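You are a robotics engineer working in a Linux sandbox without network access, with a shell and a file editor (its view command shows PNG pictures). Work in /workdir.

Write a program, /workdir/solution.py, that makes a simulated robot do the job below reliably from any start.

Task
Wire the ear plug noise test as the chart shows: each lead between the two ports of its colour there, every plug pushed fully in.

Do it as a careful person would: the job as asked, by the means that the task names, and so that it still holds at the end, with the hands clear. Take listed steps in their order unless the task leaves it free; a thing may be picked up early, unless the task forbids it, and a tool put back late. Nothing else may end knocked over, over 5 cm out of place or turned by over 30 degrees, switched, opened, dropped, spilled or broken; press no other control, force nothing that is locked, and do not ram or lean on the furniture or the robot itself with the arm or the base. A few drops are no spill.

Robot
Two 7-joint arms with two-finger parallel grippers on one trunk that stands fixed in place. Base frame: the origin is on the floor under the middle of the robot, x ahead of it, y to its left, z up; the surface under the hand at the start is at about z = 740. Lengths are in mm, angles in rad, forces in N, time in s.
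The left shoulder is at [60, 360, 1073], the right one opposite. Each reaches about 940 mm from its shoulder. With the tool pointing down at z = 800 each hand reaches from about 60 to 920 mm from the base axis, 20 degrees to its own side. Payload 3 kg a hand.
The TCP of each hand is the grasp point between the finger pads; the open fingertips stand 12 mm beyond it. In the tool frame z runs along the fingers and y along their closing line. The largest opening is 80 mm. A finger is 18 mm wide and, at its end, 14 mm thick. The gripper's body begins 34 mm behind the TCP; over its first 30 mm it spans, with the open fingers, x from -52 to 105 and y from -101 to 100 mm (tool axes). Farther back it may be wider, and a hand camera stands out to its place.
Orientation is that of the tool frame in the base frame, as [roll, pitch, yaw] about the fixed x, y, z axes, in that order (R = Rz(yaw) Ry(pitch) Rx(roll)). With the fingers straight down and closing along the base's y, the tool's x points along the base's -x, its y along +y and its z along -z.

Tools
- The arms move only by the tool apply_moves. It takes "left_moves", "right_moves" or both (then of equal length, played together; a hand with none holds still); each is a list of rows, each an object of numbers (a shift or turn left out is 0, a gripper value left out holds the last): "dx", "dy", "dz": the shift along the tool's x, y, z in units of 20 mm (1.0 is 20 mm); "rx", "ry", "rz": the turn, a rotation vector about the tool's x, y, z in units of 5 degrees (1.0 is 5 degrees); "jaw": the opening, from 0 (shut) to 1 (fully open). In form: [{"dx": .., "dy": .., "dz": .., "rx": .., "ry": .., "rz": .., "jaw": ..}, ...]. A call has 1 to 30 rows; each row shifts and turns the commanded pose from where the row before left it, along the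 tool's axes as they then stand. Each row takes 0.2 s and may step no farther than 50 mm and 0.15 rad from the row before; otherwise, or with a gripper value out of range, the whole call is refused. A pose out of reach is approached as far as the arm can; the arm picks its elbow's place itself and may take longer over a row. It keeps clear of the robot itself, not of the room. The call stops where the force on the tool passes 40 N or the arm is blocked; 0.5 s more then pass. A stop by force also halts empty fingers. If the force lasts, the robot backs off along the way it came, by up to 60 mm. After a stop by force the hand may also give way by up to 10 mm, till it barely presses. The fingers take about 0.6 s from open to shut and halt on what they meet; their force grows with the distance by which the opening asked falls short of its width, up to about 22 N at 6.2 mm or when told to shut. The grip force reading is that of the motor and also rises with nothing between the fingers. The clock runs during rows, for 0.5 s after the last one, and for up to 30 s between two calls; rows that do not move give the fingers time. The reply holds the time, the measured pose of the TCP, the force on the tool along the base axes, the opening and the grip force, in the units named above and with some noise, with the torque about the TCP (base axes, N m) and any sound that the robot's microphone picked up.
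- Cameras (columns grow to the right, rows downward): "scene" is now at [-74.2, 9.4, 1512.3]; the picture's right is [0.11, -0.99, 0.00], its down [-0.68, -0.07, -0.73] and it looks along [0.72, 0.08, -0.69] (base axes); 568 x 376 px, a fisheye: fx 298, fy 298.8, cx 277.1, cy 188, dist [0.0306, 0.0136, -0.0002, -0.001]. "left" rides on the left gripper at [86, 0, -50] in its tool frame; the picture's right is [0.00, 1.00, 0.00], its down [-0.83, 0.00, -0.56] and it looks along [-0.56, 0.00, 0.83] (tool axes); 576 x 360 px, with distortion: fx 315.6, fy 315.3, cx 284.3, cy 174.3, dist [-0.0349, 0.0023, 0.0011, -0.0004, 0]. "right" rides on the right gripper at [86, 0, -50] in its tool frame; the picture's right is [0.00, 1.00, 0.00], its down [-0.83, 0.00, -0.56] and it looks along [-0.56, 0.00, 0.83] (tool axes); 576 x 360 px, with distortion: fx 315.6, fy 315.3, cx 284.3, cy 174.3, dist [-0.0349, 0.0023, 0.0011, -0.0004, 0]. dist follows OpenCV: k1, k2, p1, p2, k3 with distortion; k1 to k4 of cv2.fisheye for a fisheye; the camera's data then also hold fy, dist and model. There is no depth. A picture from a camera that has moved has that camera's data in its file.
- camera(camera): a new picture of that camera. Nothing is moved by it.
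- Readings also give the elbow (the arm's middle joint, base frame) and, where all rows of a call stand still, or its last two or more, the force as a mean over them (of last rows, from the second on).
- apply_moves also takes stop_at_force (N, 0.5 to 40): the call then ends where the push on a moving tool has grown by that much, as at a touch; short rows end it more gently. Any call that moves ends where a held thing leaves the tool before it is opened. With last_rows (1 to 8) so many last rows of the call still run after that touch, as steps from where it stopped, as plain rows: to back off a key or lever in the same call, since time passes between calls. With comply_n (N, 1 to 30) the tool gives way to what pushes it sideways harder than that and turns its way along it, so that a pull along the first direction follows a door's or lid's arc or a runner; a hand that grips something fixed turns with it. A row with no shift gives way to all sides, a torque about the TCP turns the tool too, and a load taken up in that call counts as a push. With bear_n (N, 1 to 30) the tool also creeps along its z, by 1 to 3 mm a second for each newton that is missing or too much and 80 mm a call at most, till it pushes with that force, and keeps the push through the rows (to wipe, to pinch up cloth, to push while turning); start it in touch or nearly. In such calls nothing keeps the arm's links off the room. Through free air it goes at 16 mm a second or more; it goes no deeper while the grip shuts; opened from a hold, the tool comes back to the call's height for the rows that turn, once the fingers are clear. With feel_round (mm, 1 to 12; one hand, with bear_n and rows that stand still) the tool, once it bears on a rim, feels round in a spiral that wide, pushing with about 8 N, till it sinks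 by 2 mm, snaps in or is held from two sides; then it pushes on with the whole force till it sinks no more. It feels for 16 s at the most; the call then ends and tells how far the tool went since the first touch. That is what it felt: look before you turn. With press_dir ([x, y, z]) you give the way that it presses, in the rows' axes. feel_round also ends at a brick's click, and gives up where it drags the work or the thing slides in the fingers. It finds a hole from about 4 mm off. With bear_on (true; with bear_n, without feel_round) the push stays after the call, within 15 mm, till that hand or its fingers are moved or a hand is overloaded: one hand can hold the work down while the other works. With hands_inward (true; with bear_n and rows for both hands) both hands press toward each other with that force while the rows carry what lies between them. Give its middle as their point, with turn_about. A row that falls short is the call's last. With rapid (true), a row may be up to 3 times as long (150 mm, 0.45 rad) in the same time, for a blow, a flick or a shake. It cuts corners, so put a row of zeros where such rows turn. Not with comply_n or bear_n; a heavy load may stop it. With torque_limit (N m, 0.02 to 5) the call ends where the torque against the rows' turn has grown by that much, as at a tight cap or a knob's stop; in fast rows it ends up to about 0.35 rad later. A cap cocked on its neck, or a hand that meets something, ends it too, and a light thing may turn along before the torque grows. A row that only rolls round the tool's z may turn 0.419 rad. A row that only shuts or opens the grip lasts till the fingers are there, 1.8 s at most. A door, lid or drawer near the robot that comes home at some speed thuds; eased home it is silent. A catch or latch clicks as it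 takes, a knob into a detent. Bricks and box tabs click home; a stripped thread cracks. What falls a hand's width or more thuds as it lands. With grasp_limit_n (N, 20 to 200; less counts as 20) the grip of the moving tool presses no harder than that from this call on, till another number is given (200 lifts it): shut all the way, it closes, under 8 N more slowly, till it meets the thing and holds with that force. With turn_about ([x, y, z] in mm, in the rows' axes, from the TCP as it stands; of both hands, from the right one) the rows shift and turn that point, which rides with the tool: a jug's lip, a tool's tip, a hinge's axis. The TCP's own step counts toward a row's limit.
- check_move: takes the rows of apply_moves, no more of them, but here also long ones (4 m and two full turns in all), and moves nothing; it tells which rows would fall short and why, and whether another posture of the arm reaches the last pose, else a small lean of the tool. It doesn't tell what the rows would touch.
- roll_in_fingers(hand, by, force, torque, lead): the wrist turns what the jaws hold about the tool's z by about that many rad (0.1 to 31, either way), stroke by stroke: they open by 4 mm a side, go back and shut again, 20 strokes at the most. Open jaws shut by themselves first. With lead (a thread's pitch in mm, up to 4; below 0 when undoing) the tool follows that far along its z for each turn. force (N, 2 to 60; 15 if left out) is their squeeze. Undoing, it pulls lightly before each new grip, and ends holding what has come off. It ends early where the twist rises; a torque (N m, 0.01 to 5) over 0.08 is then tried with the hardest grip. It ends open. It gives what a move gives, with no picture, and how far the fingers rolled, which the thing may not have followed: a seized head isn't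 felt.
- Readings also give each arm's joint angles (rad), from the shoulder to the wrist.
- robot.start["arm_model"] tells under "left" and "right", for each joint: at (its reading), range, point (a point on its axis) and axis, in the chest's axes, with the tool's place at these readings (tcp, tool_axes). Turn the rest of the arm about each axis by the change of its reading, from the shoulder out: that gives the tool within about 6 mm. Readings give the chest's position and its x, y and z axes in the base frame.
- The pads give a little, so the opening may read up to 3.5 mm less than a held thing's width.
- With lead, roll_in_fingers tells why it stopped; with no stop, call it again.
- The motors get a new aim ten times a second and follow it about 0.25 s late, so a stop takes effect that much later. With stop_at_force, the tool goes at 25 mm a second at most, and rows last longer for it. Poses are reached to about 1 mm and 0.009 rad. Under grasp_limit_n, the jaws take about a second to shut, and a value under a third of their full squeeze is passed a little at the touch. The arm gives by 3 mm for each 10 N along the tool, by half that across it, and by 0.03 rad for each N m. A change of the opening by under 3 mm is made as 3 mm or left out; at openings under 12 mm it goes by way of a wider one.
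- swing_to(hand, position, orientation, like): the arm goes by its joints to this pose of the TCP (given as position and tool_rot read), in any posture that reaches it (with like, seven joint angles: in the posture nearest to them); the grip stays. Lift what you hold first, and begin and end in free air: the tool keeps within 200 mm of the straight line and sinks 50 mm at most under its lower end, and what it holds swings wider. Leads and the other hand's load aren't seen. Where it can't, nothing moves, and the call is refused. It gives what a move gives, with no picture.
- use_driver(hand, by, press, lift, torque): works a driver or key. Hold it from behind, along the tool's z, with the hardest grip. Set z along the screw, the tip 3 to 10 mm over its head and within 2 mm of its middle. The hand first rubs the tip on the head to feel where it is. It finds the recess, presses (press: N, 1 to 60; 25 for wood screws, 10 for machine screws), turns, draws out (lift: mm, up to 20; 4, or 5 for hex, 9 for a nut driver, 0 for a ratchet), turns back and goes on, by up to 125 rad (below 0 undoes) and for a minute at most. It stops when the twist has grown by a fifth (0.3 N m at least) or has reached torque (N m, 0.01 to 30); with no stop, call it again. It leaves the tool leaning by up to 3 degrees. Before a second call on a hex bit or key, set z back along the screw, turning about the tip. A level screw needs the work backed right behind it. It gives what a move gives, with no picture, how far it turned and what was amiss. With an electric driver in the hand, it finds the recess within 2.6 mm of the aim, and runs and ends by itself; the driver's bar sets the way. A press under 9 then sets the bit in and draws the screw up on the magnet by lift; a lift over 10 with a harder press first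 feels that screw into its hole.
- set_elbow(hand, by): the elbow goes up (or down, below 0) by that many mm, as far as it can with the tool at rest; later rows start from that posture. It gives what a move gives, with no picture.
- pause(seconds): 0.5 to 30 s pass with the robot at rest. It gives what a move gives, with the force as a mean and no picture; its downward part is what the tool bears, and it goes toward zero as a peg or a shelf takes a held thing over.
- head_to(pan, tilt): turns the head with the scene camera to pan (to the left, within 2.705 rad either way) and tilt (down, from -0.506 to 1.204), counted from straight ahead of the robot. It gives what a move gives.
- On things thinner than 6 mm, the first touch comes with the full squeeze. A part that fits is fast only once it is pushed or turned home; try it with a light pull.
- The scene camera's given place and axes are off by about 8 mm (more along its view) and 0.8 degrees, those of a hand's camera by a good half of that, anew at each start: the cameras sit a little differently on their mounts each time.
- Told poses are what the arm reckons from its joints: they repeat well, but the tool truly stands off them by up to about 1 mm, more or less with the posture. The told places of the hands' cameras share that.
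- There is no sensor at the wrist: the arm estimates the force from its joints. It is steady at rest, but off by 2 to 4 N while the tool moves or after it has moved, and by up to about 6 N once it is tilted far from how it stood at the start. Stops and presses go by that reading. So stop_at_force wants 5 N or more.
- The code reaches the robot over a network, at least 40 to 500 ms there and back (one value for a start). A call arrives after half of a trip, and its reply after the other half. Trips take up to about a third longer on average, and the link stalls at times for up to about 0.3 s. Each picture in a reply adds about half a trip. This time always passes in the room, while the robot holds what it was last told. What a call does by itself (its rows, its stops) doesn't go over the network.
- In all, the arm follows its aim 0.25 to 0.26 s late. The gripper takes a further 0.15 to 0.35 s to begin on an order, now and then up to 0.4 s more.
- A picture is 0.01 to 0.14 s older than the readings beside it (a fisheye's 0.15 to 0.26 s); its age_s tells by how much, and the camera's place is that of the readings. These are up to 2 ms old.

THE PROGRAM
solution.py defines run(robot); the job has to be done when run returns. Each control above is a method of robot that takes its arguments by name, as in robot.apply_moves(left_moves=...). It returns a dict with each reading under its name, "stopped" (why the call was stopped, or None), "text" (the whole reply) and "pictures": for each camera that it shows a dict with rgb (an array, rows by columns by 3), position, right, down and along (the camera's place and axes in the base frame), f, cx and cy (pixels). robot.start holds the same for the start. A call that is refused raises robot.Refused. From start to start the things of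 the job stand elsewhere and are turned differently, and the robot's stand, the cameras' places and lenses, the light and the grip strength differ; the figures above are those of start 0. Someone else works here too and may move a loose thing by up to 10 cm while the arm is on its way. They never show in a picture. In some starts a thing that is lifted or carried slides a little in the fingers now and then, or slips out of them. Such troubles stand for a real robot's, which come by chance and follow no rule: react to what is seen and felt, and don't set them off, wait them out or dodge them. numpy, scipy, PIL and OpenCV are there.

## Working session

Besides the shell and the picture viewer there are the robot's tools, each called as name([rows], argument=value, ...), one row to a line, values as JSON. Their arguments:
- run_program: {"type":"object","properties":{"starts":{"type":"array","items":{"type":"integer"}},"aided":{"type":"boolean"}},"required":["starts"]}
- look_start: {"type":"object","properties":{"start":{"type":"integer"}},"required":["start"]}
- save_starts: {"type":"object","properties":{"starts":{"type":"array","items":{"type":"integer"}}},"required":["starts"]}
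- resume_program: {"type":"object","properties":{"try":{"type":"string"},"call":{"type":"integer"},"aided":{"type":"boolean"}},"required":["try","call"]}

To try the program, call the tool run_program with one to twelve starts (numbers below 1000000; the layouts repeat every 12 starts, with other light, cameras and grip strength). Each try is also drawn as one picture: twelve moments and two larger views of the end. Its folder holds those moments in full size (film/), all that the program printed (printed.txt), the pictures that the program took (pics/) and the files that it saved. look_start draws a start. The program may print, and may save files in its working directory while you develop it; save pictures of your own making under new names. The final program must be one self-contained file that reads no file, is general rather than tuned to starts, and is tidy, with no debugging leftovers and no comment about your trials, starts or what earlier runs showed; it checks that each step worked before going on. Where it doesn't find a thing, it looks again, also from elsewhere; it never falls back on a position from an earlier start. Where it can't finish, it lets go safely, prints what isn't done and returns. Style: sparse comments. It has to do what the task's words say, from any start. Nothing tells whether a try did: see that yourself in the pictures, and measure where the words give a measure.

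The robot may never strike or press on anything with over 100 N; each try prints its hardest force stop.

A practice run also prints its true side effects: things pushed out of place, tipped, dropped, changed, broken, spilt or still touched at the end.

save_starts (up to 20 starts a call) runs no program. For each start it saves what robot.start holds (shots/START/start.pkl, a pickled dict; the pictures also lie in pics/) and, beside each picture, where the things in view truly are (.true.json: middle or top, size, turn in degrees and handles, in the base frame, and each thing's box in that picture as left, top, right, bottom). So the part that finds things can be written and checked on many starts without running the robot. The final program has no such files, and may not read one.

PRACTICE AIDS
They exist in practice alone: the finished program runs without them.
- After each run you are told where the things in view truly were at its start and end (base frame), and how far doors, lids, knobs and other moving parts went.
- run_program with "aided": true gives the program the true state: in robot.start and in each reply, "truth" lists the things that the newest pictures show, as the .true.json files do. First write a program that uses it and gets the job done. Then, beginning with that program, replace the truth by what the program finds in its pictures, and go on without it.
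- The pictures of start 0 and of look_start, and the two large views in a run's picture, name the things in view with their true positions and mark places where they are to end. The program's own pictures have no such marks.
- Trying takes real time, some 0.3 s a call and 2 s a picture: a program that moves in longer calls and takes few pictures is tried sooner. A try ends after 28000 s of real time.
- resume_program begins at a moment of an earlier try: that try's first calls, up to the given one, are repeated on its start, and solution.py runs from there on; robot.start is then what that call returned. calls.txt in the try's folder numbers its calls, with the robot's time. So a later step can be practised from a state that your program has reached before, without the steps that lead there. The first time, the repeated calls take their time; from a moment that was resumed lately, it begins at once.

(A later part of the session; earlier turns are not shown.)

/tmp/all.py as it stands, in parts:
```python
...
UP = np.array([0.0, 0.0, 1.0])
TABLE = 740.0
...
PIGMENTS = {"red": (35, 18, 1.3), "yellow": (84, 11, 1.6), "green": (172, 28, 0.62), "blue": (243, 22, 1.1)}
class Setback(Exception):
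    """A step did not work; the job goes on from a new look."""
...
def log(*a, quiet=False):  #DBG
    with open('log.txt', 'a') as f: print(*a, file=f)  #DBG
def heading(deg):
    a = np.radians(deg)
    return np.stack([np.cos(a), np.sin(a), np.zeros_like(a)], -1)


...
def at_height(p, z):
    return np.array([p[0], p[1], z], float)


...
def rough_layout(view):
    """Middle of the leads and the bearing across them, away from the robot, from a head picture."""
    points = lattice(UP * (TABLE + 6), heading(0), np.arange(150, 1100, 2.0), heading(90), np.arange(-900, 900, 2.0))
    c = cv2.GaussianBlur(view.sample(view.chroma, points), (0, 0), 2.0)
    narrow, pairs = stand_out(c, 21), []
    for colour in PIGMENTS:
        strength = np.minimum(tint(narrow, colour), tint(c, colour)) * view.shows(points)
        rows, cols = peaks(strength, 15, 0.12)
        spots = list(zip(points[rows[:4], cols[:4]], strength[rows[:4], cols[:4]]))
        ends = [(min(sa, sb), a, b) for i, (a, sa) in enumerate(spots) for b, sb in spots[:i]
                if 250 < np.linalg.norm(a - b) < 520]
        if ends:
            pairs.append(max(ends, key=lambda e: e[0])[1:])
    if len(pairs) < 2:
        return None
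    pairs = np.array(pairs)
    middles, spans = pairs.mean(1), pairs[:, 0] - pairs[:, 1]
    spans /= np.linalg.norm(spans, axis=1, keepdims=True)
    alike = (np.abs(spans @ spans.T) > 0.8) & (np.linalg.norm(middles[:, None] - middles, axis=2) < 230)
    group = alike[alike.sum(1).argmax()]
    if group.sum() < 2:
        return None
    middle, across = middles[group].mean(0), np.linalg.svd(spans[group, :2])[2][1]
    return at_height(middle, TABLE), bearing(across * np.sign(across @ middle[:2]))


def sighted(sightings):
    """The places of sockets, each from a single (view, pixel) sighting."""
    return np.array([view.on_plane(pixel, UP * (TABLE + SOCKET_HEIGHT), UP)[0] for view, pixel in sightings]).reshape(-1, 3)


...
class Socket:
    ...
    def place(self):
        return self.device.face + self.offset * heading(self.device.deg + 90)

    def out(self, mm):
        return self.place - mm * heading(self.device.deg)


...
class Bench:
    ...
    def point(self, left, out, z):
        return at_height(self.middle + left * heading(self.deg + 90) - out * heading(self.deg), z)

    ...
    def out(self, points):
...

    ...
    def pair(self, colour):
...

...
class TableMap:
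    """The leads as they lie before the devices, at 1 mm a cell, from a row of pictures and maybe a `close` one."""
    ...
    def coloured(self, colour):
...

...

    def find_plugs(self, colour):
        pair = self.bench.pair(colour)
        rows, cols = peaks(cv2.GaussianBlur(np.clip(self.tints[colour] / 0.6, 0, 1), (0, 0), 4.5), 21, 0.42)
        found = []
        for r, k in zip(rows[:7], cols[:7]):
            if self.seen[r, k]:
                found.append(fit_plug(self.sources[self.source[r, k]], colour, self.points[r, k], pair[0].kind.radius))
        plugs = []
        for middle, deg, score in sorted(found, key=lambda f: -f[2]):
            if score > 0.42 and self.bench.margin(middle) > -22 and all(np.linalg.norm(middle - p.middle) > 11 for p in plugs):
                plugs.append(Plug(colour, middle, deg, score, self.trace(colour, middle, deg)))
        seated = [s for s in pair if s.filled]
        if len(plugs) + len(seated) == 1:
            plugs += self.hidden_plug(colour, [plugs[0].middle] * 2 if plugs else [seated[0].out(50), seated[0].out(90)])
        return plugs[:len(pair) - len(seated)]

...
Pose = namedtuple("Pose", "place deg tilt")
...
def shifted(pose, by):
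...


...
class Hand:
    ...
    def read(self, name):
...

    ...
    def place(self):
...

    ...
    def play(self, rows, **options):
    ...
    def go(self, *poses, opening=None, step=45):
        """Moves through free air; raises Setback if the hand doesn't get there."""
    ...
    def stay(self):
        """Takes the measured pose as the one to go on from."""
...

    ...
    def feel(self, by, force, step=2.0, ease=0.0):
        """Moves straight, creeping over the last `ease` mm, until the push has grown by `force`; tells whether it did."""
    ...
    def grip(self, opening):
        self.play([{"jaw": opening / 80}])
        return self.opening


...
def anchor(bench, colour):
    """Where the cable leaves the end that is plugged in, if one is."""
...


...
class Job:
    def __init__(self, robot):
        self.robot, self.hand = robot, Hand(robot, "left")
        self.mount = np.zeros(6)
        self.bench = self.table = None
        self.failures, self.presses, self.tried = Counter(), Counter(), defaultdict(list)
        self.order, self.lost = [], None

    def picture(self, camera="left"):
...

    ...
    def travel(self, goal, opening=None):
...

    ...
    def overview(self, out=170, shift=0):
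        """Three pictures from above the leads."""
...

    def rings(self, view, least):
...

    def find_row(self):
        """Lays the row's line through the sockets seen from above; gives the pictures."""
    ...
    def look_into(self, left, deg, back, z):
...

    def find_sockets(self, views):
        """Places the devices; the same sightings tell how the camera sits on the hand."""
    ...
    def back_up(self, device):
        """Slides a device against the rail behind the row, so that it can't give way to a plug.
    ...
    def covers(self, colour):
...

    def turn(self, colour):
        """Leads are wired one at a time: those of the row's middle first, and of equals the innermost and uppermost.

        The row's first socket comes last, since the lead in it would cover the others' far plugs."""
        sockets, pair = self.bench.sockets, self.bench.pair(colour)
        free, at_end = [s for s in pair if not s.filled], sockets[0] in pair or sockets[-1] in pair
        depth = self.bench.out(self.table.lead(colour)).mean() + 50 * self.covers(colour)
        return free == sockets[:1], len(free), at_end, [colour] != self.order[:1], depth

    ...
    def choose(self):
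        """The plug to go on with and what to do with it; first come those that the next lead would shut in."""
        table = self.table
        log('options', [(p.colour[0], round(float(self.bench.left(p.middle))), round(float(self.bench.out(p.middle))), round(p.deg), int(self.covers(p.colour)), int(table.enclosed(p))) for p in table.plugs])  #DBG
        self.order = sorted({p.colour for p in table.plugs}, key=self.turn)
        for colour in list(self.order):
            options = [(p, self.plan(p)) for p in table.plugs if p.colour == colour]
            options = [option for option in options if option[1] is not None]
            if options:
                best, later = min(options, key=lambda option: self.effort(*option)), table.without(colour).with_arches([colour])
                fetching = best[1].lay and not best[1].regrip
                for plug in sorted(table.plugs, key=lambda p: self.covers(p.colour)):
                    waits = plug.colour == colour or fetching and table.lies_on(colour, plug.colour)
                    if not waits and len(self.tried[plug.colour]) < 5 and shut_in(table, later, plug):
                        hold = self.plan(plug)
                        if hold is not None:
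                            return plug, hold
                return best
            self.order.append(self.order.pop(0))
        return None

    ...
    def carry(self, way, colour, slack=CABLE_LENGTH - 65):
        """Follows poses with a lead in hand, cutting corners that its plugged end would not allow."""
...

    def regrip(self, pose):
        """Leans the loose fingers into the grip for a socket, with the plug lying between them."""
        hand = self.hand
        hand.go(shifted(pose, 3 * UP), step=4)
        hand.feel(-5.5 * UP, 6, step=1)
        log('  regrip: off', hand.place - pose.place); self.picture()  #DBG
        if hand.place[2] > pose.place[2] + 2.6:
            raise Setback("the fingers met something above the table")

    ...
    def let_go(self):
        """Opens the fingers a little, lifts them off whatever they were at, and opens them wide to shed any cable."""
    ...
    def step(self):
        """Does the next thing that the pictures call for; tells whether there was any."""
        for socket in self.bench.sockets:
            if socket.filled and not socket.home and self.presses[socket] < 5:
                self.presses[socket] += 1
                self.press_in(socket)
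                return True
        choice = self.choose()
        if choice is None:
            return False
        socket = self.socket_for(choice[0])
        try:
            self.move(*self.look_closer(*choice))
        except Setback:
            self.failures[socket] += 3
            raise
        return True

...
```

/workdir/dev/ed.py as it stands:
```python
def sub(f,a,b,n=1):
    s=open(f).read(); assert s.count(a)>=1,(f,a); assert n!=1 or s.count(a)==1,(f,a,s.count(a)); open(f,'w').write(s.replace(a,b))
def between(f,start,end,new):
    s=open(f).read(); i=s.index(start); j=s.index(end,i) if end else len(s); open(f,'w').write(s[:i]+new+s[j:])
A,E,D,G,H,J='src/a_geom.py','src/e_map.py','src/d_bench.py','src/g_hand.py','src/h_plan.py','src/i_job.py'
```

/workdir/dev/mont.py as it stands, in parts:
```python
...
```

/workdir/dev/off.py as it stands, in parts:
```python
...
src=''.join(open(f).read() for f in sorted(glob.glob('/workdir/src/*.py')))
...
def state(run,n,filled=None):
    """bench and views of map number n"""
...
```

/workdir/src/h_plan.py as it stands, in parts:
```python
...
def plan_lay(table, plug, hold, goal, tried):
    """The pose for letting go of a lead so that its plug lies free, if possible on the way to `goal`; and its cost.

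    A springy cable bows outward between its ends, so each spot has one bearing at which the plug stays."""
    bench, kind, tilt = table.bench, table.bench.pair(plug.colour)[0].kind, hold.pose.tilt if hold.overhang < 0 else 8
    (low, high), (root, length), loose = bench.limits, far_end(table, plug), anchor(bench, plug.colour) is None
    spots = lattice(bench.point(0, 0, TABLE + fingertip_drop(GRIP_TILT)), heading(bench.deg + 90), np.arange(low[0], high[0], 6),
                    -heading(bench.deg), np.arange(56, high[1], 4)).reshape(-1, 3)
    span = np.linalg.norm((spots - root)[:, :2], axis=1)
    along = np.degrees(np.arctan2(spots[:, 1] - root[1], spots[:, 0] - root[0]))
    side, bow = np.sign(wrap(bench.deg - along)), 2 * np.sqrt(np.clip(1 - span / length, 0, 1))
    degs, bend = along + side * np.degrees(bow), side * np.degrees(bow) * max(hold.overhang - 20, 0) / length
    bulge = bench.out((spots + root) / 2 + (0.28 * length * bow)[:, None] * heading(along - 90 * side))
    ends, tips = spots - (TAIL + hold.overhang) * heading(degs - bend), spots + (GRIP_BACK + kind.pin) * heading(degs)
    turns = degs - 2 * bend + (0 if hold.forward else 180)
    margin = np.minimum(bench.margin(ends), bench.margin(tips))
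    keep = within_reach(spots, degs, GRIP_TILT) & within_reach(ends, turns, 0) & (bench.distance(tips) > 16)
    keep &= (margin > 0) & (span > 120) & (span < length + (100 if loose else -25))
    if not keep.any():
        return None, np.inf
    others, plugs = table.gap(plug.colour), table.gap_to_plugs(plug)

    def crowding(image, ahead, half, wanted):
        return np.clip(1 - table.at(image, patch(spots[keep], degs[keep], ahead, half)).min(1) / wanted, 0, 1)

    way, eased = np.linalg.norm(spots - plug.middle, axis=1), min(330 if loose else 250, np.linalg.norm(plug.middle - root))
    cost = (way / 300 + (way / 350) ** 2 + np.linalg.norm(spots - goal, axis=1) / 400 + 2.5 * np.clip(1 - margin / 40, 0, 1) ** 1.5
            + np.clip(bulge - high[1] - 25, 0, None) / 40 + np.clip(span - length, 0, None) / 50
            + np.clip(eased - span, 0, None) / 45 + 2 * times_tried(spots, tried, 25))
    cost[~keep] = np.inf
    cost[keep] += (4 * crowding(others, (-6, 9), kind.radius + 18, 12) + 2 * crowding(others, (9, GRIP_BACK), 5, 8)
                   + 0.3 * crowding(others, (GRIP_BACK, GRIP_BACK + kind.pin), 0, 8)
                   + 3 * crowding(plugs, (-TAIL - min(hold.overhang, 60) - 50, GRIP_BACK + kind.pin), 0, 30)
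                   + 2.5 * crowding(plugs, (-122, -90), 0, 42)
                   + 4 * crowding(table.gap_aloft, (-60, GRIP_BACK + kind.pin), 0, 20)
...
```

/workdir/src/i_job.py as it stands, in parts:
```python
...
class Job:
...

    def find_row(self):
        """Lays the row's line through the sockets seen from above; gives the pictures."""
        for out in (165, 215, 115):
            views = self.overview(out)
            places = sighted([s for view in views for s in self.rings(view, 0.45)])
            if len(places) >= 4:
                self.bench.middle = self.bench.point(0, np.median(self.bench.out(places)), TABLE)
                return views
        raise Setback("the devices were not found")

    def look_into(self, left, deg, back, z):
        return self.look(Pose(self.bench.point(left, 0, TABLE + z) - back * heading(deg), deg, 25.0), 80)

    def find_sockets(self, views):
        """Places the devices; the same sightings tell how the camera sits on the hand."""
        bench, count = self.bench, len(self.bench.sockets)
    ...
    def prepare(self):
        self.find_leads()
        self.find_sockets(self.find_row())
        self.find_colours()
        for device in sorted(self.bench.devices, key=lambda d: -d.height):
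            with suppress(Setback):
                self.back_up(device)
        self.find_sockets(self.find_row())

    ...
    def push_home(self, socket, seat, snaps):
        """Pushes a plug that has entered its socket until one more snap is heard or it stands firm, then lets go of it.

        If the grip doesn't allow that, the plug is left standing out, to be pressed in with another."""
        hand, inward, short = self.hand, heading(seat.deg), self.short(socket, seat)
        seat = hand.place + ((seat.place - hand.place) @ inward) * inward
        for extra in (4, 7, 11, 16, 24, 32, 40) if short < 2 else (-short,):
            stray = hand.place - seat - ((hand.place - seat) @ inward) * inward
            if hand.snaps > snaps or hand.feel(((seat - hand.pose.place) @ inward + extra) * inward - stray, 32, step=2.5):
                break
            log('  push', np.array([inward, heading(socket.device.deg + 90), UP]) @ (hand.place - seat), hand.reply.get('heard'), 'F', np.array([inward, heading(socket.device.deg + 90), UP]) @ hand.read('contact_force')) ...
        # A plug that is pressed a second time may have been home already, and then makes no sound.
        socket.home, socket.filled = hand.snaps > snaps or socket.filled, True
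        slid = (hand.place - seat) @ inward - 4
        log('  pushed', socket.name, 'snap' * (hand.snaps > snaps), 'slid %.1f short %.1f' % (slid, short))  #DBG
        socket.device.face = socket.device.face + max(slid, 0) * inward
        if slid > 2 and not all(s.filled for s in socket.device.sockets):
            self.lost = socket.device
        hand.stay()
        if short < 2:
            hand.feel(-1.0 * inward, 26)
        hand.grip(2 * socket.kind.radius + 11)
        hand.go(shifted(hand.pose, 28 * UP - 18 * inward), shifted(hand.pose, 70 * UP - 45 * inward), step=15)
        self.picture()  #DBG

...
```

```bash
cd /workdir; cat dev/off.py; cat dev/pics.py; cat dev/lays.py | head -40; python3 dev/t31.py 027_start78 9 18 027_start79 3 5 027_start73 10 9
```

```text
import sys,glob,json,re,importlib.util,pickle
import numpy as np, cv2
np.set_printoptions(precision=2,suppress=True,linewidth=200)
src=''.join(open(f).read() for f in sorted(glob.glob('/workdir/src/*.py')))
open('/tmp/all.py','w').write(src)
exec(compile(src,'/tmp/all.py','exec'))
def load(path,mount):
    path=path.replace('.png','')
    d=json.load(open(path+'.json')); d['rgb']=cv2.imread(path+'.png')[...,::-1].copy()
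    return View(d,mount)
def save(f,im): cv2.imwrite(f,np.ascontiguousarray(np.clip(im,0,255).astype(np.uint8)[...,::-1]) if im.ndim==3 else im)
def truth(s):
    T={}
    for c in ['scene','left','right']:
        for t in json.load(open('/workdir/shots/%d/pics/000_%s.true.json'%(s%12,c)))['things']:
            if 'size' in t: T[(t['name'],tuple(t['centre']))]=t
    return list(T.values())
def tile(ims,cols):
    h=max(i.shape[0] for i in ims); w=max(i.shape[1] for i in ims)
    ims=[np.pad(i,((0,h-i.shape[0]),(0,w-i.shape[1]),(0,0))) for i in ims]
    while len(ims)%cols: ims.append(np.zeros_like(ims[0]))
    return np.vstack([np.hstack(ims[i:i+cols]) for i in range(0,len(ims),cols)])
COL=dict(red=(255,0,0),yellow=(255,255,0),green=(0,255,0),blue=(0,120,255))
def drawmap(M):
    im=np.zeros(M.points.shape,np.float32)
    for i,v in enumerate(M.sources): im[M.source==i]=v.sample(v.rgb,M.points[M.source==i])*.7*M.seen[M.source==i][:,None]
    for k in PIGMENTS: im[M.gaps[k]==0]=np.array(COL[k])*.75
    im[M.gap_aloft==0]=im[M.gap_aloft==0]*.6+100
    im=np.ascontiguousarray(im.astype(np.uint8))
    I=lambda p: tuple(int(round(x)) for x in M.cell(p))
    for p in M.plugs:
        cv2.arrowedLine(im,I(p.middle),I(p.middle+50*heading(p.deg)),(255,255,255),1)
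        for q in p.cable[::2]: cv2.circle(im,I(q),1,(255,255,255),-1)
    return im
def bench008(s):
    P=np.load('dev/ports%d.npy'%s); m=np.array([t for t in truth(s) if t['name']=='level meter'][0]['centre'])
    if len(P)==7: P=np.vstack([at_height(m+340*heading(45)+52*heading(135),780.5),P])
    b=Bench(at_height(P.mean(0),740),-45.); i=0
    for d in b.devices:
        p=P[i:i+len(d.sockets)]; i+=len(p); d.face=p.mean(0); d.deg=bearing(p[0]-p[-1])-90 if len(p)>1 else -45
    b.align()
    for so,c in zip(b.sockets,'yellow blue red yellow blue red green green'.split()): so.colour=c
    return b
def runpics(run):
    r=glob.glob('/workdir/runs/%s*'%run)[0]; L=open(r+'/log.txt').read()
    mount=np.array(eval(re.findall(r'mount (\[.*\])',L)[0]))
    fs=[f for f in sorted(glob.glob(r+'/pics/*.png'),key=lambda f:int(f.split('/')[-1].split('_')[0])) if not f.split('/')[-1].startswith('000')]
    return r,L,mount,fs
def state(run,n,filled=None):
    """bench and views of map number n"""
    r,L,mount,fs=runpics(run)
    st=pickle.load(open(glob.glob(r+'/map%02d*.pkl'%n)[0],'rb'))
    b=Bench(st['middle'],st['deg'])
    b.limits=st['limits']
    for d,(f,deg) in zip(b.devices,st['devices']): d.face,d.deg=f,deg
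    for s,(c,f,h) in zip(b.sockets,st['sockets']): s.colour,s.filled,s.home=c,f,h
    return b,[load(fs[i-1],mount) for i in st['views']],st
import sys,glob,subprocess
# pics.py run cols scale gain n...
r=glob.glob('/workdir/runs/%s*'%sys.argv[1])[0]
fs=[f for f in sorted(glob.glob(r+'/pics/*.png'),key=lambda f:int(f.split('/')[-1].split('_')[0])) if not f.split('/')[-1].startswith('000')]
sel=[fs[int(a)-1] if a.isdigit() else glob.glob(r+'/map%02d*.jpg'%int(a[1:]))[0] for a in sys.argv[5:]]
subprocess.run(['python3','/workdir/dev/mont.py','/tmp/m.png']+sys.argv[2:5]+sel)
import sys,glob,re,numpy as np
rows=[]
for d in sys.argv[1:]:
  for r in sorted(glob.glob('/workdir/runs/%s*'%d)):
    L=[l.rstrip() for l in open(r+'/log.txt')]; opts=None; n=0
    for i,l in enumerate(L):
        if l.startswith('options'): opts=eval(l[8:])
        m=re.match(r'  lay (\w+) at \((.*)\) ?(regrip)?',l)
        if not m: continue
        n+=1
        if n>9: break
        c=m[1][0]; P=np.array(eval(m[2])); pin=L[i+1].split(); over=int(pin[pin.index('over')+1]); fwd=pin[pin.index('fwd')+1]; pl=np.array([float(pin[1]),float(pin[2])]); cost=pin[-1]
        mine=[o for o in opts if o[0]==c]; src=min(mine,key=lambda o:np.hypot(o[1]-pl[0],o[2]-pl[1]))
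        j=next((k for k in range(i,len(L)) if L[k].startswith('options')),None)
        if j is None: continue
        seg=L[i:j]; sb=[s[8:40] for s in seg if s.startswith('SETBACK')]; done=any('pushed' in s for s in seg); held=[re.search(r'\[(.*)\]',s)[1].split()[0] for s in seg if s.startswith('  held')]
        nx=eval(L[j][8:]); new=[o for o in nx if o[0]==c]
        t='%s %s %-6s from(%4d,%3d,%4d) ov%4d %s c%-4s -> (%4d,%3d,%4d)'%(r[-11:].replace('start',''),c,'loose' if len(mine)==2 else 'anch',*src[1:4],over,fwd[0],cost,*P)
        if m[3] and done: t+=' REGRIP ok '+' '.join(held[:1])
        elif new:
            o=min(new,key=lambda o:np.hypot(o[1]-P[0],o[2]-P[1])); mid=P[:2]+10*np.array([np.sin(np.radians(P[2]+45)),-np.cos(np.radians(P[2]+45))])
            t+=' %s got dl%4d do%4d da%4d %s'%('REGRIP' if m[3] else '',o[1]-mid[0],o[2]-mid[1],(o[3]-P[2]+180)%360-180,sb or '')
        else: t+=' GONE %s'%sb
        oth=[max([0]+[min([np.hypot(a[1]-b[1],a[2]-b[2]) for b in nx if b[0]==a[0]] or [999]) for a in opts if a[0]!=c])]
        print(t,'| others moved %d'%oth[0] if oth[0]>25 else '')
027_start78 9 r(207,151) r(-240,105) y(310,182) y(-145,133) g(-208,143) g(-65,43) b(24,265)? | bryg fetch blue(24,265) over 180 tilt 8 cost 2.7  to (226,171,82) 2.1s
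027_start78 18 y(310,191) y(-147,140) g(341,165) g(57,189) b(-102,264)? | bgy fetch blue(-102,264) over 196 tilt 8 cost 2.0  to (40,348,133) 2.6s
027_start79 3 r(265,106) r(-193,89) y(-247,193) y(205,194) g(173,135) g(-287,138) b(75,215) | brgy grip blue(75,215) skew 0 tilt 31 behind 16 -> test ears LEFT 1.0s
027_start79 5 r(265,106) r(-193,90) y(205,194) y(-247,193) g(173,135) g(-287,138) b(148,268)? | brgy fetch blue(148,268) over 228 tilt 8 cost 2.8  to (40,352,-133) 2.3s
027_start73 10 r(217,115) y(350,170) y(-84,23) g(255,222) g(-190,157) b(195,117) | bryg fetch blue(195,117) over 20 tilt 8 cost 2.8  to (192,61,21) 1.9s
027_start73 9 r(-50,202) r(340,27) y(351,172) y(-84,23) g(-189,157) g(255,223) b(133,229) | bryg fetch blue(133,229) over -32 tilt 0 cost 0.2 REGRIP to (187,85,26) 2.7s
```

View /tmp/m.png

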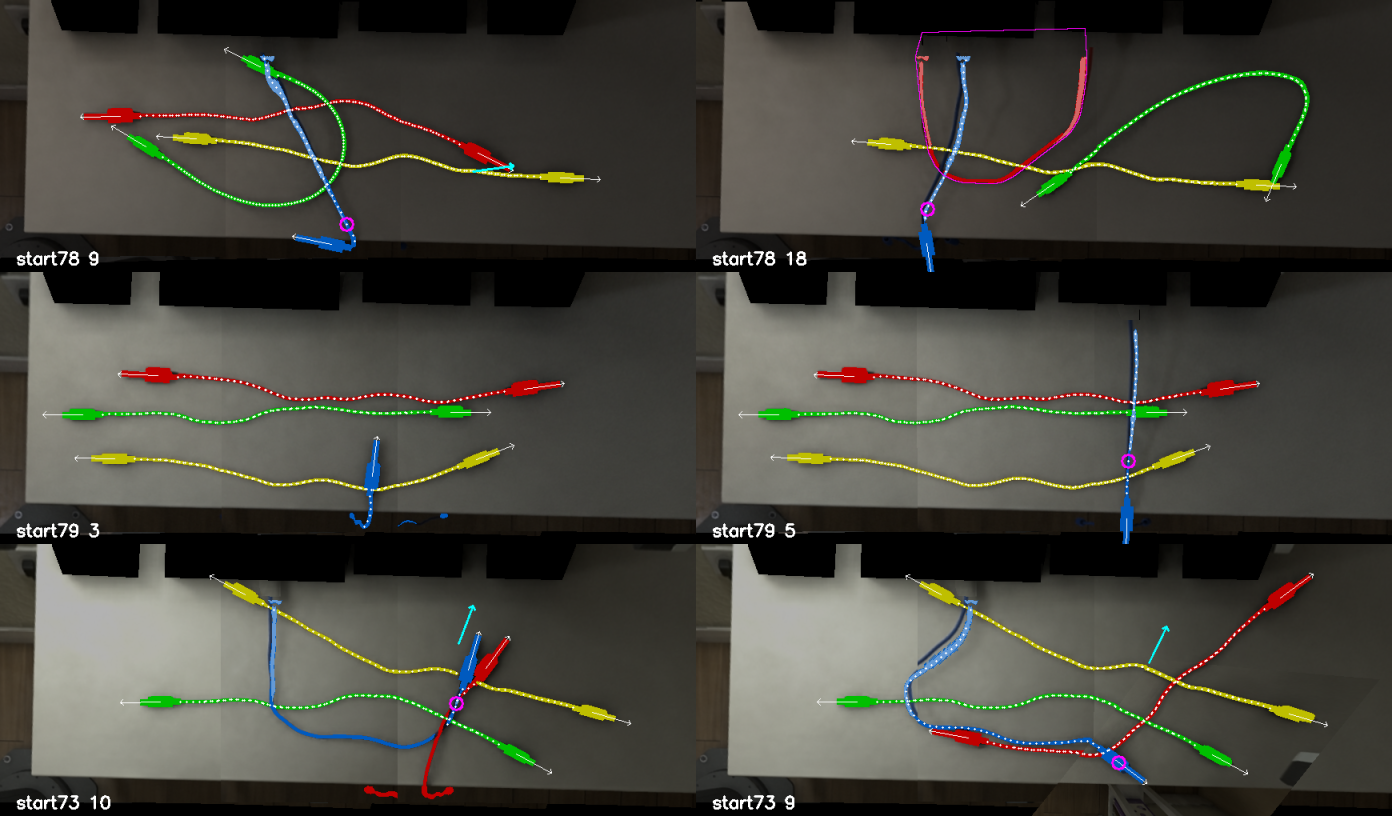

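```bash
cd /workdir; cat dev/t30.py; python3 dev/t30.py 0 1 2 3 4 5 6 7 8 9 10 11 2>&1 | tail -14; tail -n 12 runs/027_start78*/printed.txt | cut -c1-300; ls runs/027_start78*/ | grep -v map | head
```

```text
exec(open('/workdir/dev/lay12.py').read().split("if __name__")[0])
import time
class H:
    def can_reach(self,p): return True
for s in map(int,sys.argv[1:]):
    M=layout(s); b=M.bench
    J=Job.__new__(Job); J.bench,J.table,J.hand=b,M,H(); b.limits=M.limits()
    J.failures,J.presses,J.tried=Counter(),Counter(),defaultdict(list); J.order=[]
    t=time.time()
    order=sorted({p.colour for p in M.plugs},key=J.turn)
    c=J.choose()
    print(s,'order',[(k,round(J.turn(k)[3])) for k in order],'%.1fs'%(time.time()-t))
    print('   ',' '.join('%s(%.0f,%.0f,%.0f)%s'%(p.colour[0],b.left(p.middle),b.out(p.middle),wrap(p.deg-b.deg),'G' if plan_grip(M,p) is not None else '') for p in M.plugs))
    if c is None: print('   NONE'); continue
    p,st=c
    if st.lay:
        lay=st.lay; d=lay.deg+180*(not st.forward); q=lay.place+(st.overhang+25)*heading(d)
        print('    wiring',J.order[0],'fetch',p.colour,'(%.0f,%.0f)'%(b.left(p.middle),b.out(p.middle)),'over',st.overhang,'cost %.1f'%st.cost,'REGRIP'*bool(st.regrip),'to (%.0f,%.0f,%.0f)'%(b.left(q),b.out(q),wrap(d-b.deg)))
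    else: print('    wiring',J.order[0],'grip',p.colour,'(%.0f,%.0f)'%(b.left(p.middle),b.out(p.middle)),J.socket_for(p).name)
    r(-194,91,-87) r(265,106,91)G y(-249,194,-90)G y(210,191,90)G g(-288,140,-89)G g(171,137,90)G b(169,77,92) b(-291,75,-90)
    wiring blue fetch blue (-291,75) over -23.0 cost 5.0  to (-153,231,-68)
8 order [('red', 0), ('blue', 1), ('green', 1), ('yellow', 1)] 1.5s
    r(314,79,95) r(-143,38,-87) y(271,204,93)G y(-187,183,-87)G g(291,156,91)G g(-168,146,-89)G b(199,81,89) b(-260,87,-90)G
    wiring red fetch red (-143,38) over 48.0 cost 5.0  to (-23,115,-49)
9 order [('blue', 0), ('red', 1), ('green', 1), ('yellow', 1)] 2.8s
    r(-290,111,-92)G r(169,98,89)G y(193,209,91)G y(-267,201,-89)G g(288,168,94)G g(-170,138,-87) b(-275,72,-92) b(184,51,89)
    wiring blue fetch blue (-275,72) over 36.0 cost 4.5  to (-113,76,-36)
10 order [('blue', 0), ('red', 1), ('yellow', 1), ('green', 1)] 1.8s
    r(192,110,87) r(-268,92,-85)G y(-113,191,-101) y(339,112,77)G g(-265,211,-95) g(194,177,87)G b(222,81,97) b(-236,36,-84)
    wiring blue fetch blue (-236,36) over 60.0 cost 4.6  to (-214,142,-96)
11 order [('blue', 0), ('red', 1), ('green', 1), ('yellow', 1)] 2.4s
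    r(-143,107,-94) r(314,74,85) y(333,160,87)G y(-125,185,-94) g(173,143,88) g(-285,167,-92)G b(172,32,76) b(-283,92,-91)
    wiring blue fetch blue (172,32) over 36.0 cost 4.4  to (133,209,92)
Setback: the blue lead is not in the fingers
Setback: the blue lead is not in the fingers
Setback: the blue lead is not in the fingers
Setback: the blue lead is not in the fingers
Setback: the blue lead is not in the fingers
Setback: the blue lead is not in the fingers
Setback: the blue lead is not in the fingers
Setback: the blue lead is not in the fingers
Setback: the blue lead is not in the fingers
Setback: the blue lead is not in the fingers
Setback: the blue lead is not in the fingers
Not done: no plug is seated in speaker INPUT, test ears LEFT, level meter TONE, level meter POWER, battery pack POWER
calls.txt
film
film.png
log.txt
pics
printed.txt
solution.py
```

```bash
cd /workdir; python3 dev/t30.py 0 1 2 3 4 5 6 7 8 9 10 11 > /tmp/before.txt 2>&1
cat > /tmp/e1.py <<'EOF'
exec(open('/workdir/dev/ed.py').read())
between(J,'    def find_row(self):','    def look_into(','''    def find_row(self):
        """Lays the row's line through the sockets, seen from above or else from nearer by; gives the pictures from above."""
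        bench, views = self.bench, self.overview()
        sightings = [s for view in views for s in self.rings(view, 0.45)]
        for (back, z), left in product(((165, 165), (115, 185), (215, 150)), (-130, 20, 170)):
            if len(sightings) < 4:
                with suppress(Setback):
                    sightings += self.rings(self.look_into(left, bench.deg, back, z), 0.45)
        if len(sightings) < 4:
            raise Setback("the devices were not found")
        log('row', len(sightings), bench.out(sighted(sightings)))  #DBG
        bench.middle = bench.point(0, np.median(bench.out(sighted(sightings))), TABLE)
        return views

''')
sub(J,'''                self.back_up(device)
        self.find_sockets(self.find_row())''','''                self.back_up(device)
        self.find_sockets(self.overview())''')
sub(J,'''        socket.device.face = socket.device.face + max(slid, 0) * inward
''','')
sub(H,'''    A springy cable bows outward between its ends, so each spot has one bearing at which the plug stays."""''',
'''    A springy cable bows outward between its ends, so each spot has one bearing at which the plug stays.
    One that lies on the inner side now will push its plug toward the table's edge."""''')
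sub(H,'''    margin = np.minimum(bench.margin(ends), bench.margin(tips))
''','''    inside = heading(along + 90 * side) @ (plug.cable[min(20, len(plug.cable) - 1):70].mean(0) - root)
    drift = np.outer(8 + np.clip(inside - 30, 0, None) * (0.2 + np.degrees(bow) / 80), -heading(bench.deg))
    margin = np.minimum(bench.margin(ends + drift), bench.margin(tips + drift))
''')
sub(H,'2.5 * np.clip(1 - margin / 40, 0, 1) ** 1.5','4 * np.clip(1 - margin / 45, 0, 1) ** 1.5')
EOF
python3 /tmp/e1.py; python3 dev/t30.py 0 1 2 3 4 5 6 7 8 9 10 11 > /tmp/after.txt 2>&1; paste -d'\n' <(grep wiring /tmp/before.txt) <(grep wiring /tmp/after.txt) | awk '{print (NR%2? int(NR/2) " old":"  new"), $0}'; grep -v "wiring\|order" /tmp/after.txt
```

```text
0 old     wiring red fetch red (339,46) over 32.0 cost 3.9  to (227,98,53)
  new     wiring red fetch red (339,46) over 32.0 cost 3.9  to (227,98,53)
1 old     wiring blue fetch blue (183,30) over 24.0 cost 4.3  to (111,186,60)
  new     wiring blue fetch blue (183,30) over 24.0 cost 6.0  to (45,57,21)
2 old     wiring blue fetch blue (107,61) over 28.0 cost 5.0  to (-36,62,27)
  new     wiring blue fetch blue (107,61) over 28.0 cost 5.0  to (-36,62,27)
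3 old     wiring blue fetch blue (-277,51) over -35.0 cost 3.8  to (-190,205,-77)
  new     wiring blue fetch blue (182,64) over 32.0 cost 4.0  to (53,92,46)
4 old     wiring blue fetch blue (-259,39) over 48.0 cost 6.4  to (-87,73,-36)
  new     wiring blue fetch blue (-259,39) over 48.0 cost 6.4  to (-87,73,-36)
5 old     wiring blue fetch blue (237,66) over 36.0 cost 4.5  to (81,75,35)
  new     wiring blue fetch blue (237,66) over 36.0 cost 4.5  to (81,75,35)
6 old     wiring blue fetch blue (-251,38) over 68.0 cost 5.4  to (-202,192,-94)
  new     wiring blue fetch blue (-251,38) over 68.0 cost 6.6  to (-208,188,-97)
7 old     wiring blue fetch blue (-291,75) over -23.0 cost 5.0  to (-153,231,-68)
  new     wiring blue fetch blue (-291,75) over 24.0 cost 7.4  to (-42,64,-9)
8 old     wiring red fetch red (-143,38) over 48.0 cost 5.0  to (-23,115,-49)
  new     wiring red fetch red (-143,38) over 48.0 cost 5.0  to (-23,115,-49)
9 old     wiring blue fetch blue (-275,72) over 36.0 cost 4.5  to (-113,76,-36)
  new     wiring blue fetch blue (-275,72) over 36.0 cost 4.5  to (-113,76,-36)
10 old     wiring blue fetch blue (-236,36) over 60.0 cost 4.6  to (-214,142,-96)
  new     wiring blue fetch blue (-236,36) over 60.0 cost 4.6  to (-214,142,-96)
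11 old     wiring blue fetch blue (172,32) over 36.0 cost 4.4  to (133,209,92)
  new     wiring blue fetch blue (172,32) over 36.0 cost 4.7  to (27,62,29)
    r(339,46,92) r(-120,40,-89) y(316,160,88)G y(-143,187,-94)G g(242,150,89) g(-217,157,-91)G b(178,51,90) b(-280,74,-92)
    r(318,61,84) r(-139,71,-83) y(345,170,106)G y(-95,39,-78) g(250,222,119)G g(-194,158,-91)G b(-265,122,-96)G b(183,30,67)
    r(-217,81,-89) r(240,110,94)G y(191,155,88)G y(-265,180,-94) g(-364,210,-93)G g(94,171,83) b(-348,96,-91)G b(107,61,88)
    r(275,149,93)G r(-183,124,-88)G y(337,198,92)G y(-122,182,-88) g(185,169,91) g(-274,157,-88) b(-277,51,-89) b(182,64,93)
    r(216,107,90)G r(-244,101,-89)G y(-184,222,-96)G y(273,177,86)G g(-301,161,-90)G g(159,158,90)G b(-259,39,-89) b(201,55,94)
    r(181,119,94)G r(-278,95,-87) y(287,165,83)G y(-172,169,-87)G g(156,224,96)G g(-302,178,-83)G b(237,66,89) b(-222,62,-89)
    r(224,100,89) r(-236,106,-91) y(310,184,92)G y(-146,135,-87) g(-64,65,-97) g(-237,137,-84) b(-251,38,-87) b(208,60,94)
    r(-194,91,-87) r(265,106,91)G y(-249,194,-90)G y(210,191,90)G g(-288,140,-89)G g(171,137,90)G b(169,77,92) b(-291,75,-90)
    r(314,79,95) r(-143,38,-87) y(271,204,93)G y(-187,183,-87)G g(291,156,91)G g(-168,146,-89)G b(199,81,89) b(-260,87,-90)G
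    r(-290,111,-92)G r(169,98,89)G y(193,209,91)G y(-267,201,-89)G g(288,168,94)G g(-170,138,-87) b(-275,72,-92) b(184,51,89)
    r(192,110,87) r(-268,92,-85)G y(-113,191,-101) y(339,112,77)G g(-265,211,-95) g(194,177,87)G b(222,81,97) b(-236,36,-84)
    r(-143,107,-94) r(314,74,85) y(333,160,87)G y(-125,185,-94) g(173,143,88) g(-285,167,-92)G b(172,32,76) b(-283,92,-91)
```

```bash
cd /workdir; sed -n '/def effort/,/def choose/p' src/i_job.py; grep -h "^MAP\|^limits" runs/027_start79*/log.txt | head -7;  grep -h "^MAP\|^limits" runs/027_start78*/log.txt | head -20 | tr '\n' ';'; sed -n 1,3p runs/027_start79*/calls.txt; ls runs | tail -3
```

```text
    def effort(self, plug, hold):
        """Ranks the holds on a lead's two plugs: the one that is harder to get at goes first, before it is pushed about."""
        bench, socket, mate = self.bench, self.socket_for(plug), self.table.mate(plug)
        cost = self.failures[socket] + 12 * (socket is bench.sockets[0]) - 15 * (not plug.score and bench.margin(plug.middle) < 0)
        if hold.lay:
            cost += hold.cost / 4 + bench.out(plug.middle) / 50 - 4
        if mate and (hold.regrip or not hold.lay):
            cost += strain(socket, mate) + 6 * (bench.out(mate.middle) < 70)
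        return cost

    def choose(self):
limits (array([-339.,   56.]), array([414., 238.]))
MAP map01_survey clock 285.6
MAP map02_close clock 291.5
MAP map03_survey clock 339.1
MAP map04_close clock 343.6
MAP map05_survey clock 403.9
MAP map06_close clock 409.8
limits (array([-329.,   36.]), array([450., 238.]));MAP map01_survey clock 173.3;MAP map02_close clock 180.0;MAP map03_survey clock 228.2;MAP map04_close clock 232.0;MAP map05_survey clock 282.4;MAP map06_close clock 286.2;MAP map07_survey clock 351.9;MAP map08_close clock 356.0;MAP map09_survey clock 393.8;MAP map10_close clock 401.0;MAP map11_survey clock 465.4;MAP map12_close clock 470.1;MAP map13_survey clock 526.0;MAP map14_survey clock 552.5;MAP map15_close clock 557.9;MAP map16_survey clock 604.6;MAP map17_close clock 610.8;MAP map18_survey clock 650.1;MAP map19_close clock 655.9;1 2.5 s apply_moves
2 3.9 s apply_moves
3 5.4 s head_to
027_start81
027_start82
027_start83
```

```bash
cd /workdir; cat > /tmp/e2.py <<'EOF'
exec(open('/workdir/dev/ed.py').read())
sub(E,'''    def find_plugs(self, colour):''','''    def hangs_at(self, colour):
        """Where a lead with a plug out of sight runs over the table's edge, or None."""
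        known = sum(p.colour == colour and p.score > 0 for p in self.plugs) + sum(s.filled for s in self.bench.pair(colour))
        points = self.points[self.coloured(colour) & (np.abs(self.bench.margin(self.points) + 11) < 3)]
        return points[len(points) // 2] if known < 2 and len(points) > 8 else None

    def find_plugs(self, colour):''')
sub(J,'''        return free == sockets[:1], len(free), at_end, [colour] != self.order[:1], depth''',
'''        return self.table.hangs_at(colour) is None, free == sockets[:1], len(free), at_end, [colour] != self.order[:1], depth''')
sub(J,'''        The row's first socket comes last, since the lead in it would cover the others' far plugs."""''',
'''        One that hangs over the edge can't wait; the row's first socket comes last, as its lead would cover the far plugs."""''')
sub(J,"- 15 * (not plug.score and bench.margin(plug.middle) < 0)","+ 15 * (not plug.score and bench.margin(plug.middle) < 0)")
sub(J,'''                for plug in sorted(table.plugs, key=lambda p: self.covers(p.colour)):''',
'''                for plug in sorted(table.plugs, key=lambda p: self.covers(p.colour)) if table.hangs_at(colour) is None else []:''')
sub(J,'''    def regrip(self, pose):''','''    def haul_in(self, colour, spot):
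        """Takes a lead just below the table's edge, over which its free end hangs, and swings that end up onto the table."""
        hand, bench, fixed = self.hand, self.bench, anchor(self.bench, colour)
        deg = bench.deg + 90 * (bench.margin(spot + heading(bench.deg)) < bench.margin(spot) + 0.5)
        above = Pose(at_height(spot, TABLE + 30), deg, 10.0)
        self.travel(shifted(above, 70 * UP), 70)
        self.picture()  #DBG
        for beyond in range(20 + 4 * (self.hauls[colour] % 3), 56, 7):
            hand.go(shifted(above, -beyond * heading(deg)))
            if not hand.feel(-60 * UP, 7, step=5):
                break
        log('  haul', colour, bench.left(spot).round(), 'beyond', beyond, 'z', hand.place[2] - TABLE); self.picture()  #DBG
        if hand.place[2] > TABLE - 10 or hand.grip(0) < 1:
            raise Setback(f"the {colour} lead was not caught at the table's edge")
        side, root = (1 if bench.left(fixed) < 50 else -1), bench.left(fixed)
        top = Pose(bench.point(root + 120 * side, 90, TABLE + 220), bench.deg - 70 * side, 0.0)
        down = Pose(bench.point(root + 90 * side, 195, TABLE + 60), top.deg, 0.0)
        self.carry([shifted(hand.pose, 250 * UP), top], colour, 0)  #DBG
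        self.picture(); self.picture('scene'); self.carry([down], colour, 0); self.picture(); self.picture('scene')  #DBG
        return self.let_go()  #DBG
        self.carry([shifted(hand.pose, 250 * UP), top, down], colour, 0)
        self.let_go()

    def regrip(self, pose):''')
sub(J,'''        choice = self.choose()
        if choice is None:''','''        for colour in PIGMENTS:
            spot = self.table.hangs_at(colour)
            if spot is not None and anchor(self.bench, colour) is not None and self.hauls[colour] < 6:
                self.hauls[colour] += 1
                self.haul_in(colour, spot)
                return True
        choice = self.choose()
        if choice is None:''')
sub(J,"self.failures, self.presses, self.tried = Counter(), Counter(), defaultdict(list)","self.failures, self.presses, self.hauls, self.tried = Counter(), Counter(), Counter(), defaultdict(list)")
sub(J,"range(20 + 4 * (self.hauls[colour] % 3), 56, 7)","range(16 + 5 * (self.hauls[colour] % 3), 56, 7)")
sub(G,'''        self.play([{"jaw": opening / 80}])
        return self.opening''','''        if not self.play([{"jaw": opening / 80}]):
            self.stay()
            self.play([{"jaw": opening / 80}])
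        return self.opening''')
sub('dev/build.py',"compile(src,","if 'resume' in sys.argv and len(sys.argv)>4: src=src.replace('ROUNDS = 40','ROUNDS = '+sys.argv[4])\ncompile(src,")
EOF
python3 /tmp/e2.py; cat > /tmp/t.py <<'EOF'
exec(open('/workdir/dev/off.py').read())
for run,ns in (('027_start78',(7,9,11,18)),('027_start79',(1,3,5)),('027_start73',(9,10))):
  for n in ns:
    b,views,st=state(run,n); M=TableMap(b,views[:3])
    print(run,n,[(k,b.left(s).round(),b.out(s).round()) for k in PIGMENTS for s in [M.hangs_at(k)] if s is not None])
EOF
python3 /tmp/t.py; awk '$2>395 && $2<406' runs/027_start79*/calls.txt; python3 dev/build.py resume 027_start79 5 2
```

```text
027_start78 7 []
027_start78 9 [('blue', np.float64(47.0), np.float64(249.0))]
027_start78 11 [('blue', np.float64(47.0), np.float64(249.0))]
027_start78 18 [('blue', np.float64(-103.0), np.float64(249.0))]
027_start79 1 []
027_start79 3 [('blue', np.float64(71.0), np.float64(249.0))]
027_start79 5 [('blue', np.float64(146.0), np.float64(249.0))]
027_start73 9 []
027_start73 10 [('red', np.float64(141.0), np.float64(249.0))]
203 396.9 s apply_moves
204 399.2 s swing_to
205 399.5 s camera
206 401.8 s swing_to
207 402.1 s camera
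208 403.9 s swing_to
209 404.3 s camera
resume 027_start79 at call 248_left.png
1779 lines
```

resume_program(try="027_start79", call=203)

```text
start 79: the program ran to its end; ended at 508 s after 50 calls; force stops 1, the hardest at 40 N; side effects: none; picture: runs/028_start79/film.png
truly, at the start (base frame, mm): yellow lead middle [585.0, 152.0, 743.0]; yellow plug middle [754.0, 311.0, 746.0], turned -44.0 degrees; yellow plug middle [416.0, -7.0, 746.0], turned 129.0 degrees; blue lead middle [634.0, 41.0, 743.0]; blue plug middle [808.0, 206.0, 747.0], turned 133.0 degrees; blue plug middle [462.0, -127.0, 747.0], turned -46.0 degrees; red lead middle [689.0, 122.0, 743.0]; red plug middle [857.0, 294.0, 747.0], turned 134.0 degrees; red plug middle [522.0, -49.0, 747.0], turned -41.0 degrees; green lead middle [595.0, 86.0, 743.0]; green plug middle [761.0, 244.0, 746.0], turned -46.0 degrees; green plug middle [427.0, -71.0, 746.0], turned 133.0 degrees; battery pack middle [559.0, -191.0, 784.0], turned -144.0 degrees; level meter middle [709.0, -65.0, 799.0], turned -135.0 degrees; wiring chart middle [844.0, -94.0, 934.0], turned -135.0 degrees
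truly, at the end (base frame, mm): yellow lead middle [568.0, 168.0, 743.0]; yellow plug middle [747.0, 310.0, 746.0], turned -66.0 degrees; yellow plug middle [416.0, -6.0, 746.0], turned -18.0 degrees; blue lead middle [680.0, 200.0, 758.0]; blue plug middle [844.0, 137.0, 780.0], turned 45.0 degrees; blue plug middle [673.0, 66.0, 748.0], turned -112.0 degrees; red lead middle [680.0, 131.0, 743.0]; red plug middle [856.0, 292.0, 748.0], turned 107.0 degrees; red plug middle [522.0, -49.0, 748.0], turned 26.0 degrees; green lead middle [594.0, 86.0, 743.0]; green plug middle [762.0, 244.0, 746.0], turned -28.0 degrees; green plug middle [428.0, -72.0, 746.0], turned 123.0 degrees; level meter middle [710.0, -66.0, 799.0], turned -135.0 degrees; test ear block middle [862.0, 77.0, 787.0], turned -135.0 degrees; wiring chart middle [844.0, -94.0, 934.0], turned -135.0 degrees; tone speaker middle [964.0, 180.0, 816.0], turned -135.0 degrees
Not done: no plug is seated in speaker INPUT, test ears RIGHT, level meter TONE, level meter LEFT, level meter RIGHT, level meter POWER, battery pack POWER
```

```bash
cd /workdir; grep -v "swing" runs/028_start79/log.txt | cut -c1-220 | head -60; python3 dev/pics.py 028_start79 4 0.65 1.2 4 5 6 7 8 9
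```

```text
  picture 1 left
  picture 2 left
  picture 3 left
  inspect test ears LEFT [-2.5 -1.   0. ] 0.62
MAP map01_survey clock 403.8
   play 10 {} [664.  305.3 840.1] F [-0.4 -1.5 -0.9] op 70.1 q [ 0.1  0.5 -0.1  2.1  0.3  0.5 -1. ]  
  picture 4 left
   play 2 {} [650.3 320.  770.7] F [-0.6 -1.7 -0.5] op 70.1 q [ 0.1  0.6  0.   2.1  0.4  0.3 -1.1]  
   play 12 {'stop_at_force': 7} [649.6 321.1 751.3] F [ 0.1  0.4 -0.3] op 70.1 q [ 0.1  0.7  0.   2.1  0.4  0.3 -1.1]  stopped in row 6 (left hand): TOUCH; the commanded pose now lies on the row's line, as far along as t
   play 1 {} [644.7 326.1 770.1] F [ 1.7 -0.4 -2.3] op 70.1 q [ 0.1  0.6  0.   2.1  0.4  0.3 -1.1]  
   play 12 {'stop_at_force': 7} [645.  326.3 710.3] F [ 0.4  1.  -1.8] op 70.1 q [ 0.   0.8  0.1  2.1  0.4  0.2 -1.1]  
  haul blue 146.0 beyond 28 z -29.700000000000045
  picture 5 left
   play 1 {} [644.9 326.4 710.4] F [ 0.6  1.2 -1.6] op 2.9 q [ 0.   0.8  0.1  2.1  0.4  0.2 -1.1]  
   play 24 {'stop_at_force': 9} [695.  116.2 959.7] F [ 0.1  0.6 -2.2] op 2.9 q [ 0.6  0.5 -0.2  1.6  0.1  1.   0.7]  
  picture 6 left
  picture 7 scene
   play 9 {'stop_at_force': 9} [644.3 213.  800.3] F [ 0.  -0.7 -1.1] op 2.9 q [ 0.4  0.6 -0.2  2.   0.2  0.6  0.5]  
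  picture 8 left
  picture 9 scene
   play 1 {} [644.3 213.  800.4] F [ 0.  -0.6 -1.3] op 12.9 q [ 0.4  0.6 -0.2  2.   0.2  0.6  0.5]  
   play 4 {} [643.9 213.2 854.9] F [ 0.  0. -3.] op 12.9 q [ 0.5  0.5 -0.2  2.   0.2  0.7  0.6]  
   play 1 {} [644.  213.2 854.9] F [ 0.   0.  -2.8] op 79.8 q [ 0.5  0.5 -0.2  2.   0.2  0.7  0.6]  
   play 4 {} [643.3 213.9 969.9] F [-0.1 -0.9 -1.8] op 79.8 q [ 0.5  0.3 -0.3  2.   0.1  0.9  0.6]  
  picture 10 left
  picture 11 left
  picture 12 left
  inspect test ears LEFT [-2.5 -0.5  0. ] 0.62
MAP map02_survey clock 462.6
options [('r', 265, 107, 35, 1, 0), ('r', -193, 90, -136, 1, 0), ('y', -247, 193, -136, 1, 0), ('y', 205, 195, 23, 1, 0), ('g', 173, 136, 44, 1, 0), ('g', -287, 138, -137, 1, 0), ('b', 28, 127, -55, 0, 0)]
   play 7 {} [657.8 141.3 851.2] F [-1.1  0.2 -1.5] op 79.8 q [ 0.3  0.5  0.   2.   0.2  0.5 -0.8]  
  picture 13 left
MAP map03_close clock 467.1
   play 1 {} [639.8 168.2 842.8] F [ 1.6 -1.6 -1.5] op 14.8 q [ 0.3  0.5  0.   2.1  0.2  0.5 -0.9]  
   play 1 {} [640.3 168.2 798.8] F [-0.9 -0.4 -1.6] op 14.8 q [ 0.3  0.6  0.   2.   0.2  0.4 -0.9]  
   play 3 {'stop_at_force': 9} [639.8 168.6 774.8] F [ 0.8  0.8 -0.6] op 14.8 q [ 0.3  0.6  0.   2.   0.2  0.4 -0.9]  
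   play 1 {} [640.1 168.6 772.9] F [ 1.3 -0.2 -1.3] op 14.8 q [ 0.3  0.6  0.   2.   0.2  0.4 -0.9]  
   play 1 {} [640.2 167.6 772.9] F [ 1.2  0.4 -1.5] op 14.8 q [ 0.3  0.6  0.   2.   0.2  0.4 -0.9]  
   play 1 {} [638.9 167.6 773.1] F [ 1.9  0.1 -1.8] op 14.8 q [ 0.3  0.6  0.   2.   0.2  0.4 -0.9]  
   play 1 {} [640.2 167.7 773.1] F [ 0.8  0.2 -0.5] op 14.8 q [ 0.3  0.6  0.   2.   0.2  0.4 -0.9]  
   play 18 {'stop_at_force': 6} [639.5 168.  753.7] F [ 1.3 -0.4 -0.9] op 14.8 q [ 0.3  0.7  0.   2.   0.2  0.3 -0.9]  stopped in row 18 (left hand): TOUCH; the commanded pose now lies on the row's line, as far along as 
  down: off [-0.2  0.2  0.6]
  lay blue at (-12, 76, -60) 
  pinch 33.0 166.0 deg -57 tilt 8 open 15 over 16 fwd True cost 1.2
   play 1 {} [639.6 168.1 753.7] F [ 1.4  0.3 -0.7] op 2.7 q [ 0.3  0.7  0.   2.   0.2  0.3 -0.9]  
   play 14 {'stop_at_force': 9} [650.7 103.4 780.8] F [-0.5 -1.  -1.6] op 2.7 q [ 0.4  0.7  0.   1.9  0.1  0.4 -0.8]  
  picture 14 left
   play 5 {'stop_at_force': 8} [648.3 107.  759.6] F [ 1.  -0.8 -1.6] op 2.7 q [ 0.4  0.7  0.   1.9  0.1  0.4 -0.8]  
   play 1 {} [648.4 107.1 758.6] F [ 1.   0.1 -0.9] op 14.7 q [ 0.4  0.7  0.   1.9  0.1  0.4 -0.8]  
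   play 1 {} [648.4 107.1 758.6] F [ 1.1  0.2 -0.9] op 24.6 q [ 0.4  0.7  0.   1.9  0.1  0.4 -0.8]  
   play 4 {} [648.2 106.7 813.6] F [-0.4 -0.5 -0.6] op 24.6 q [ 0.4  0.6  0.   1.9  0.2  0.5 -0.8]  
   play 1 {} [648.2 107.3 814.4] F [-0.5  0.1 -1.3] op 79.9 q [ 0.4  0.6  0.   1.9  0.2  0.5 -0.8]  
   play 4 {} [615.1 142.  970.6] F [ 0.7  1.1 -2.1] op 79.9 q [ 0.3  0.2  0.   2.1  0.1  0.7 -0.8]  
```

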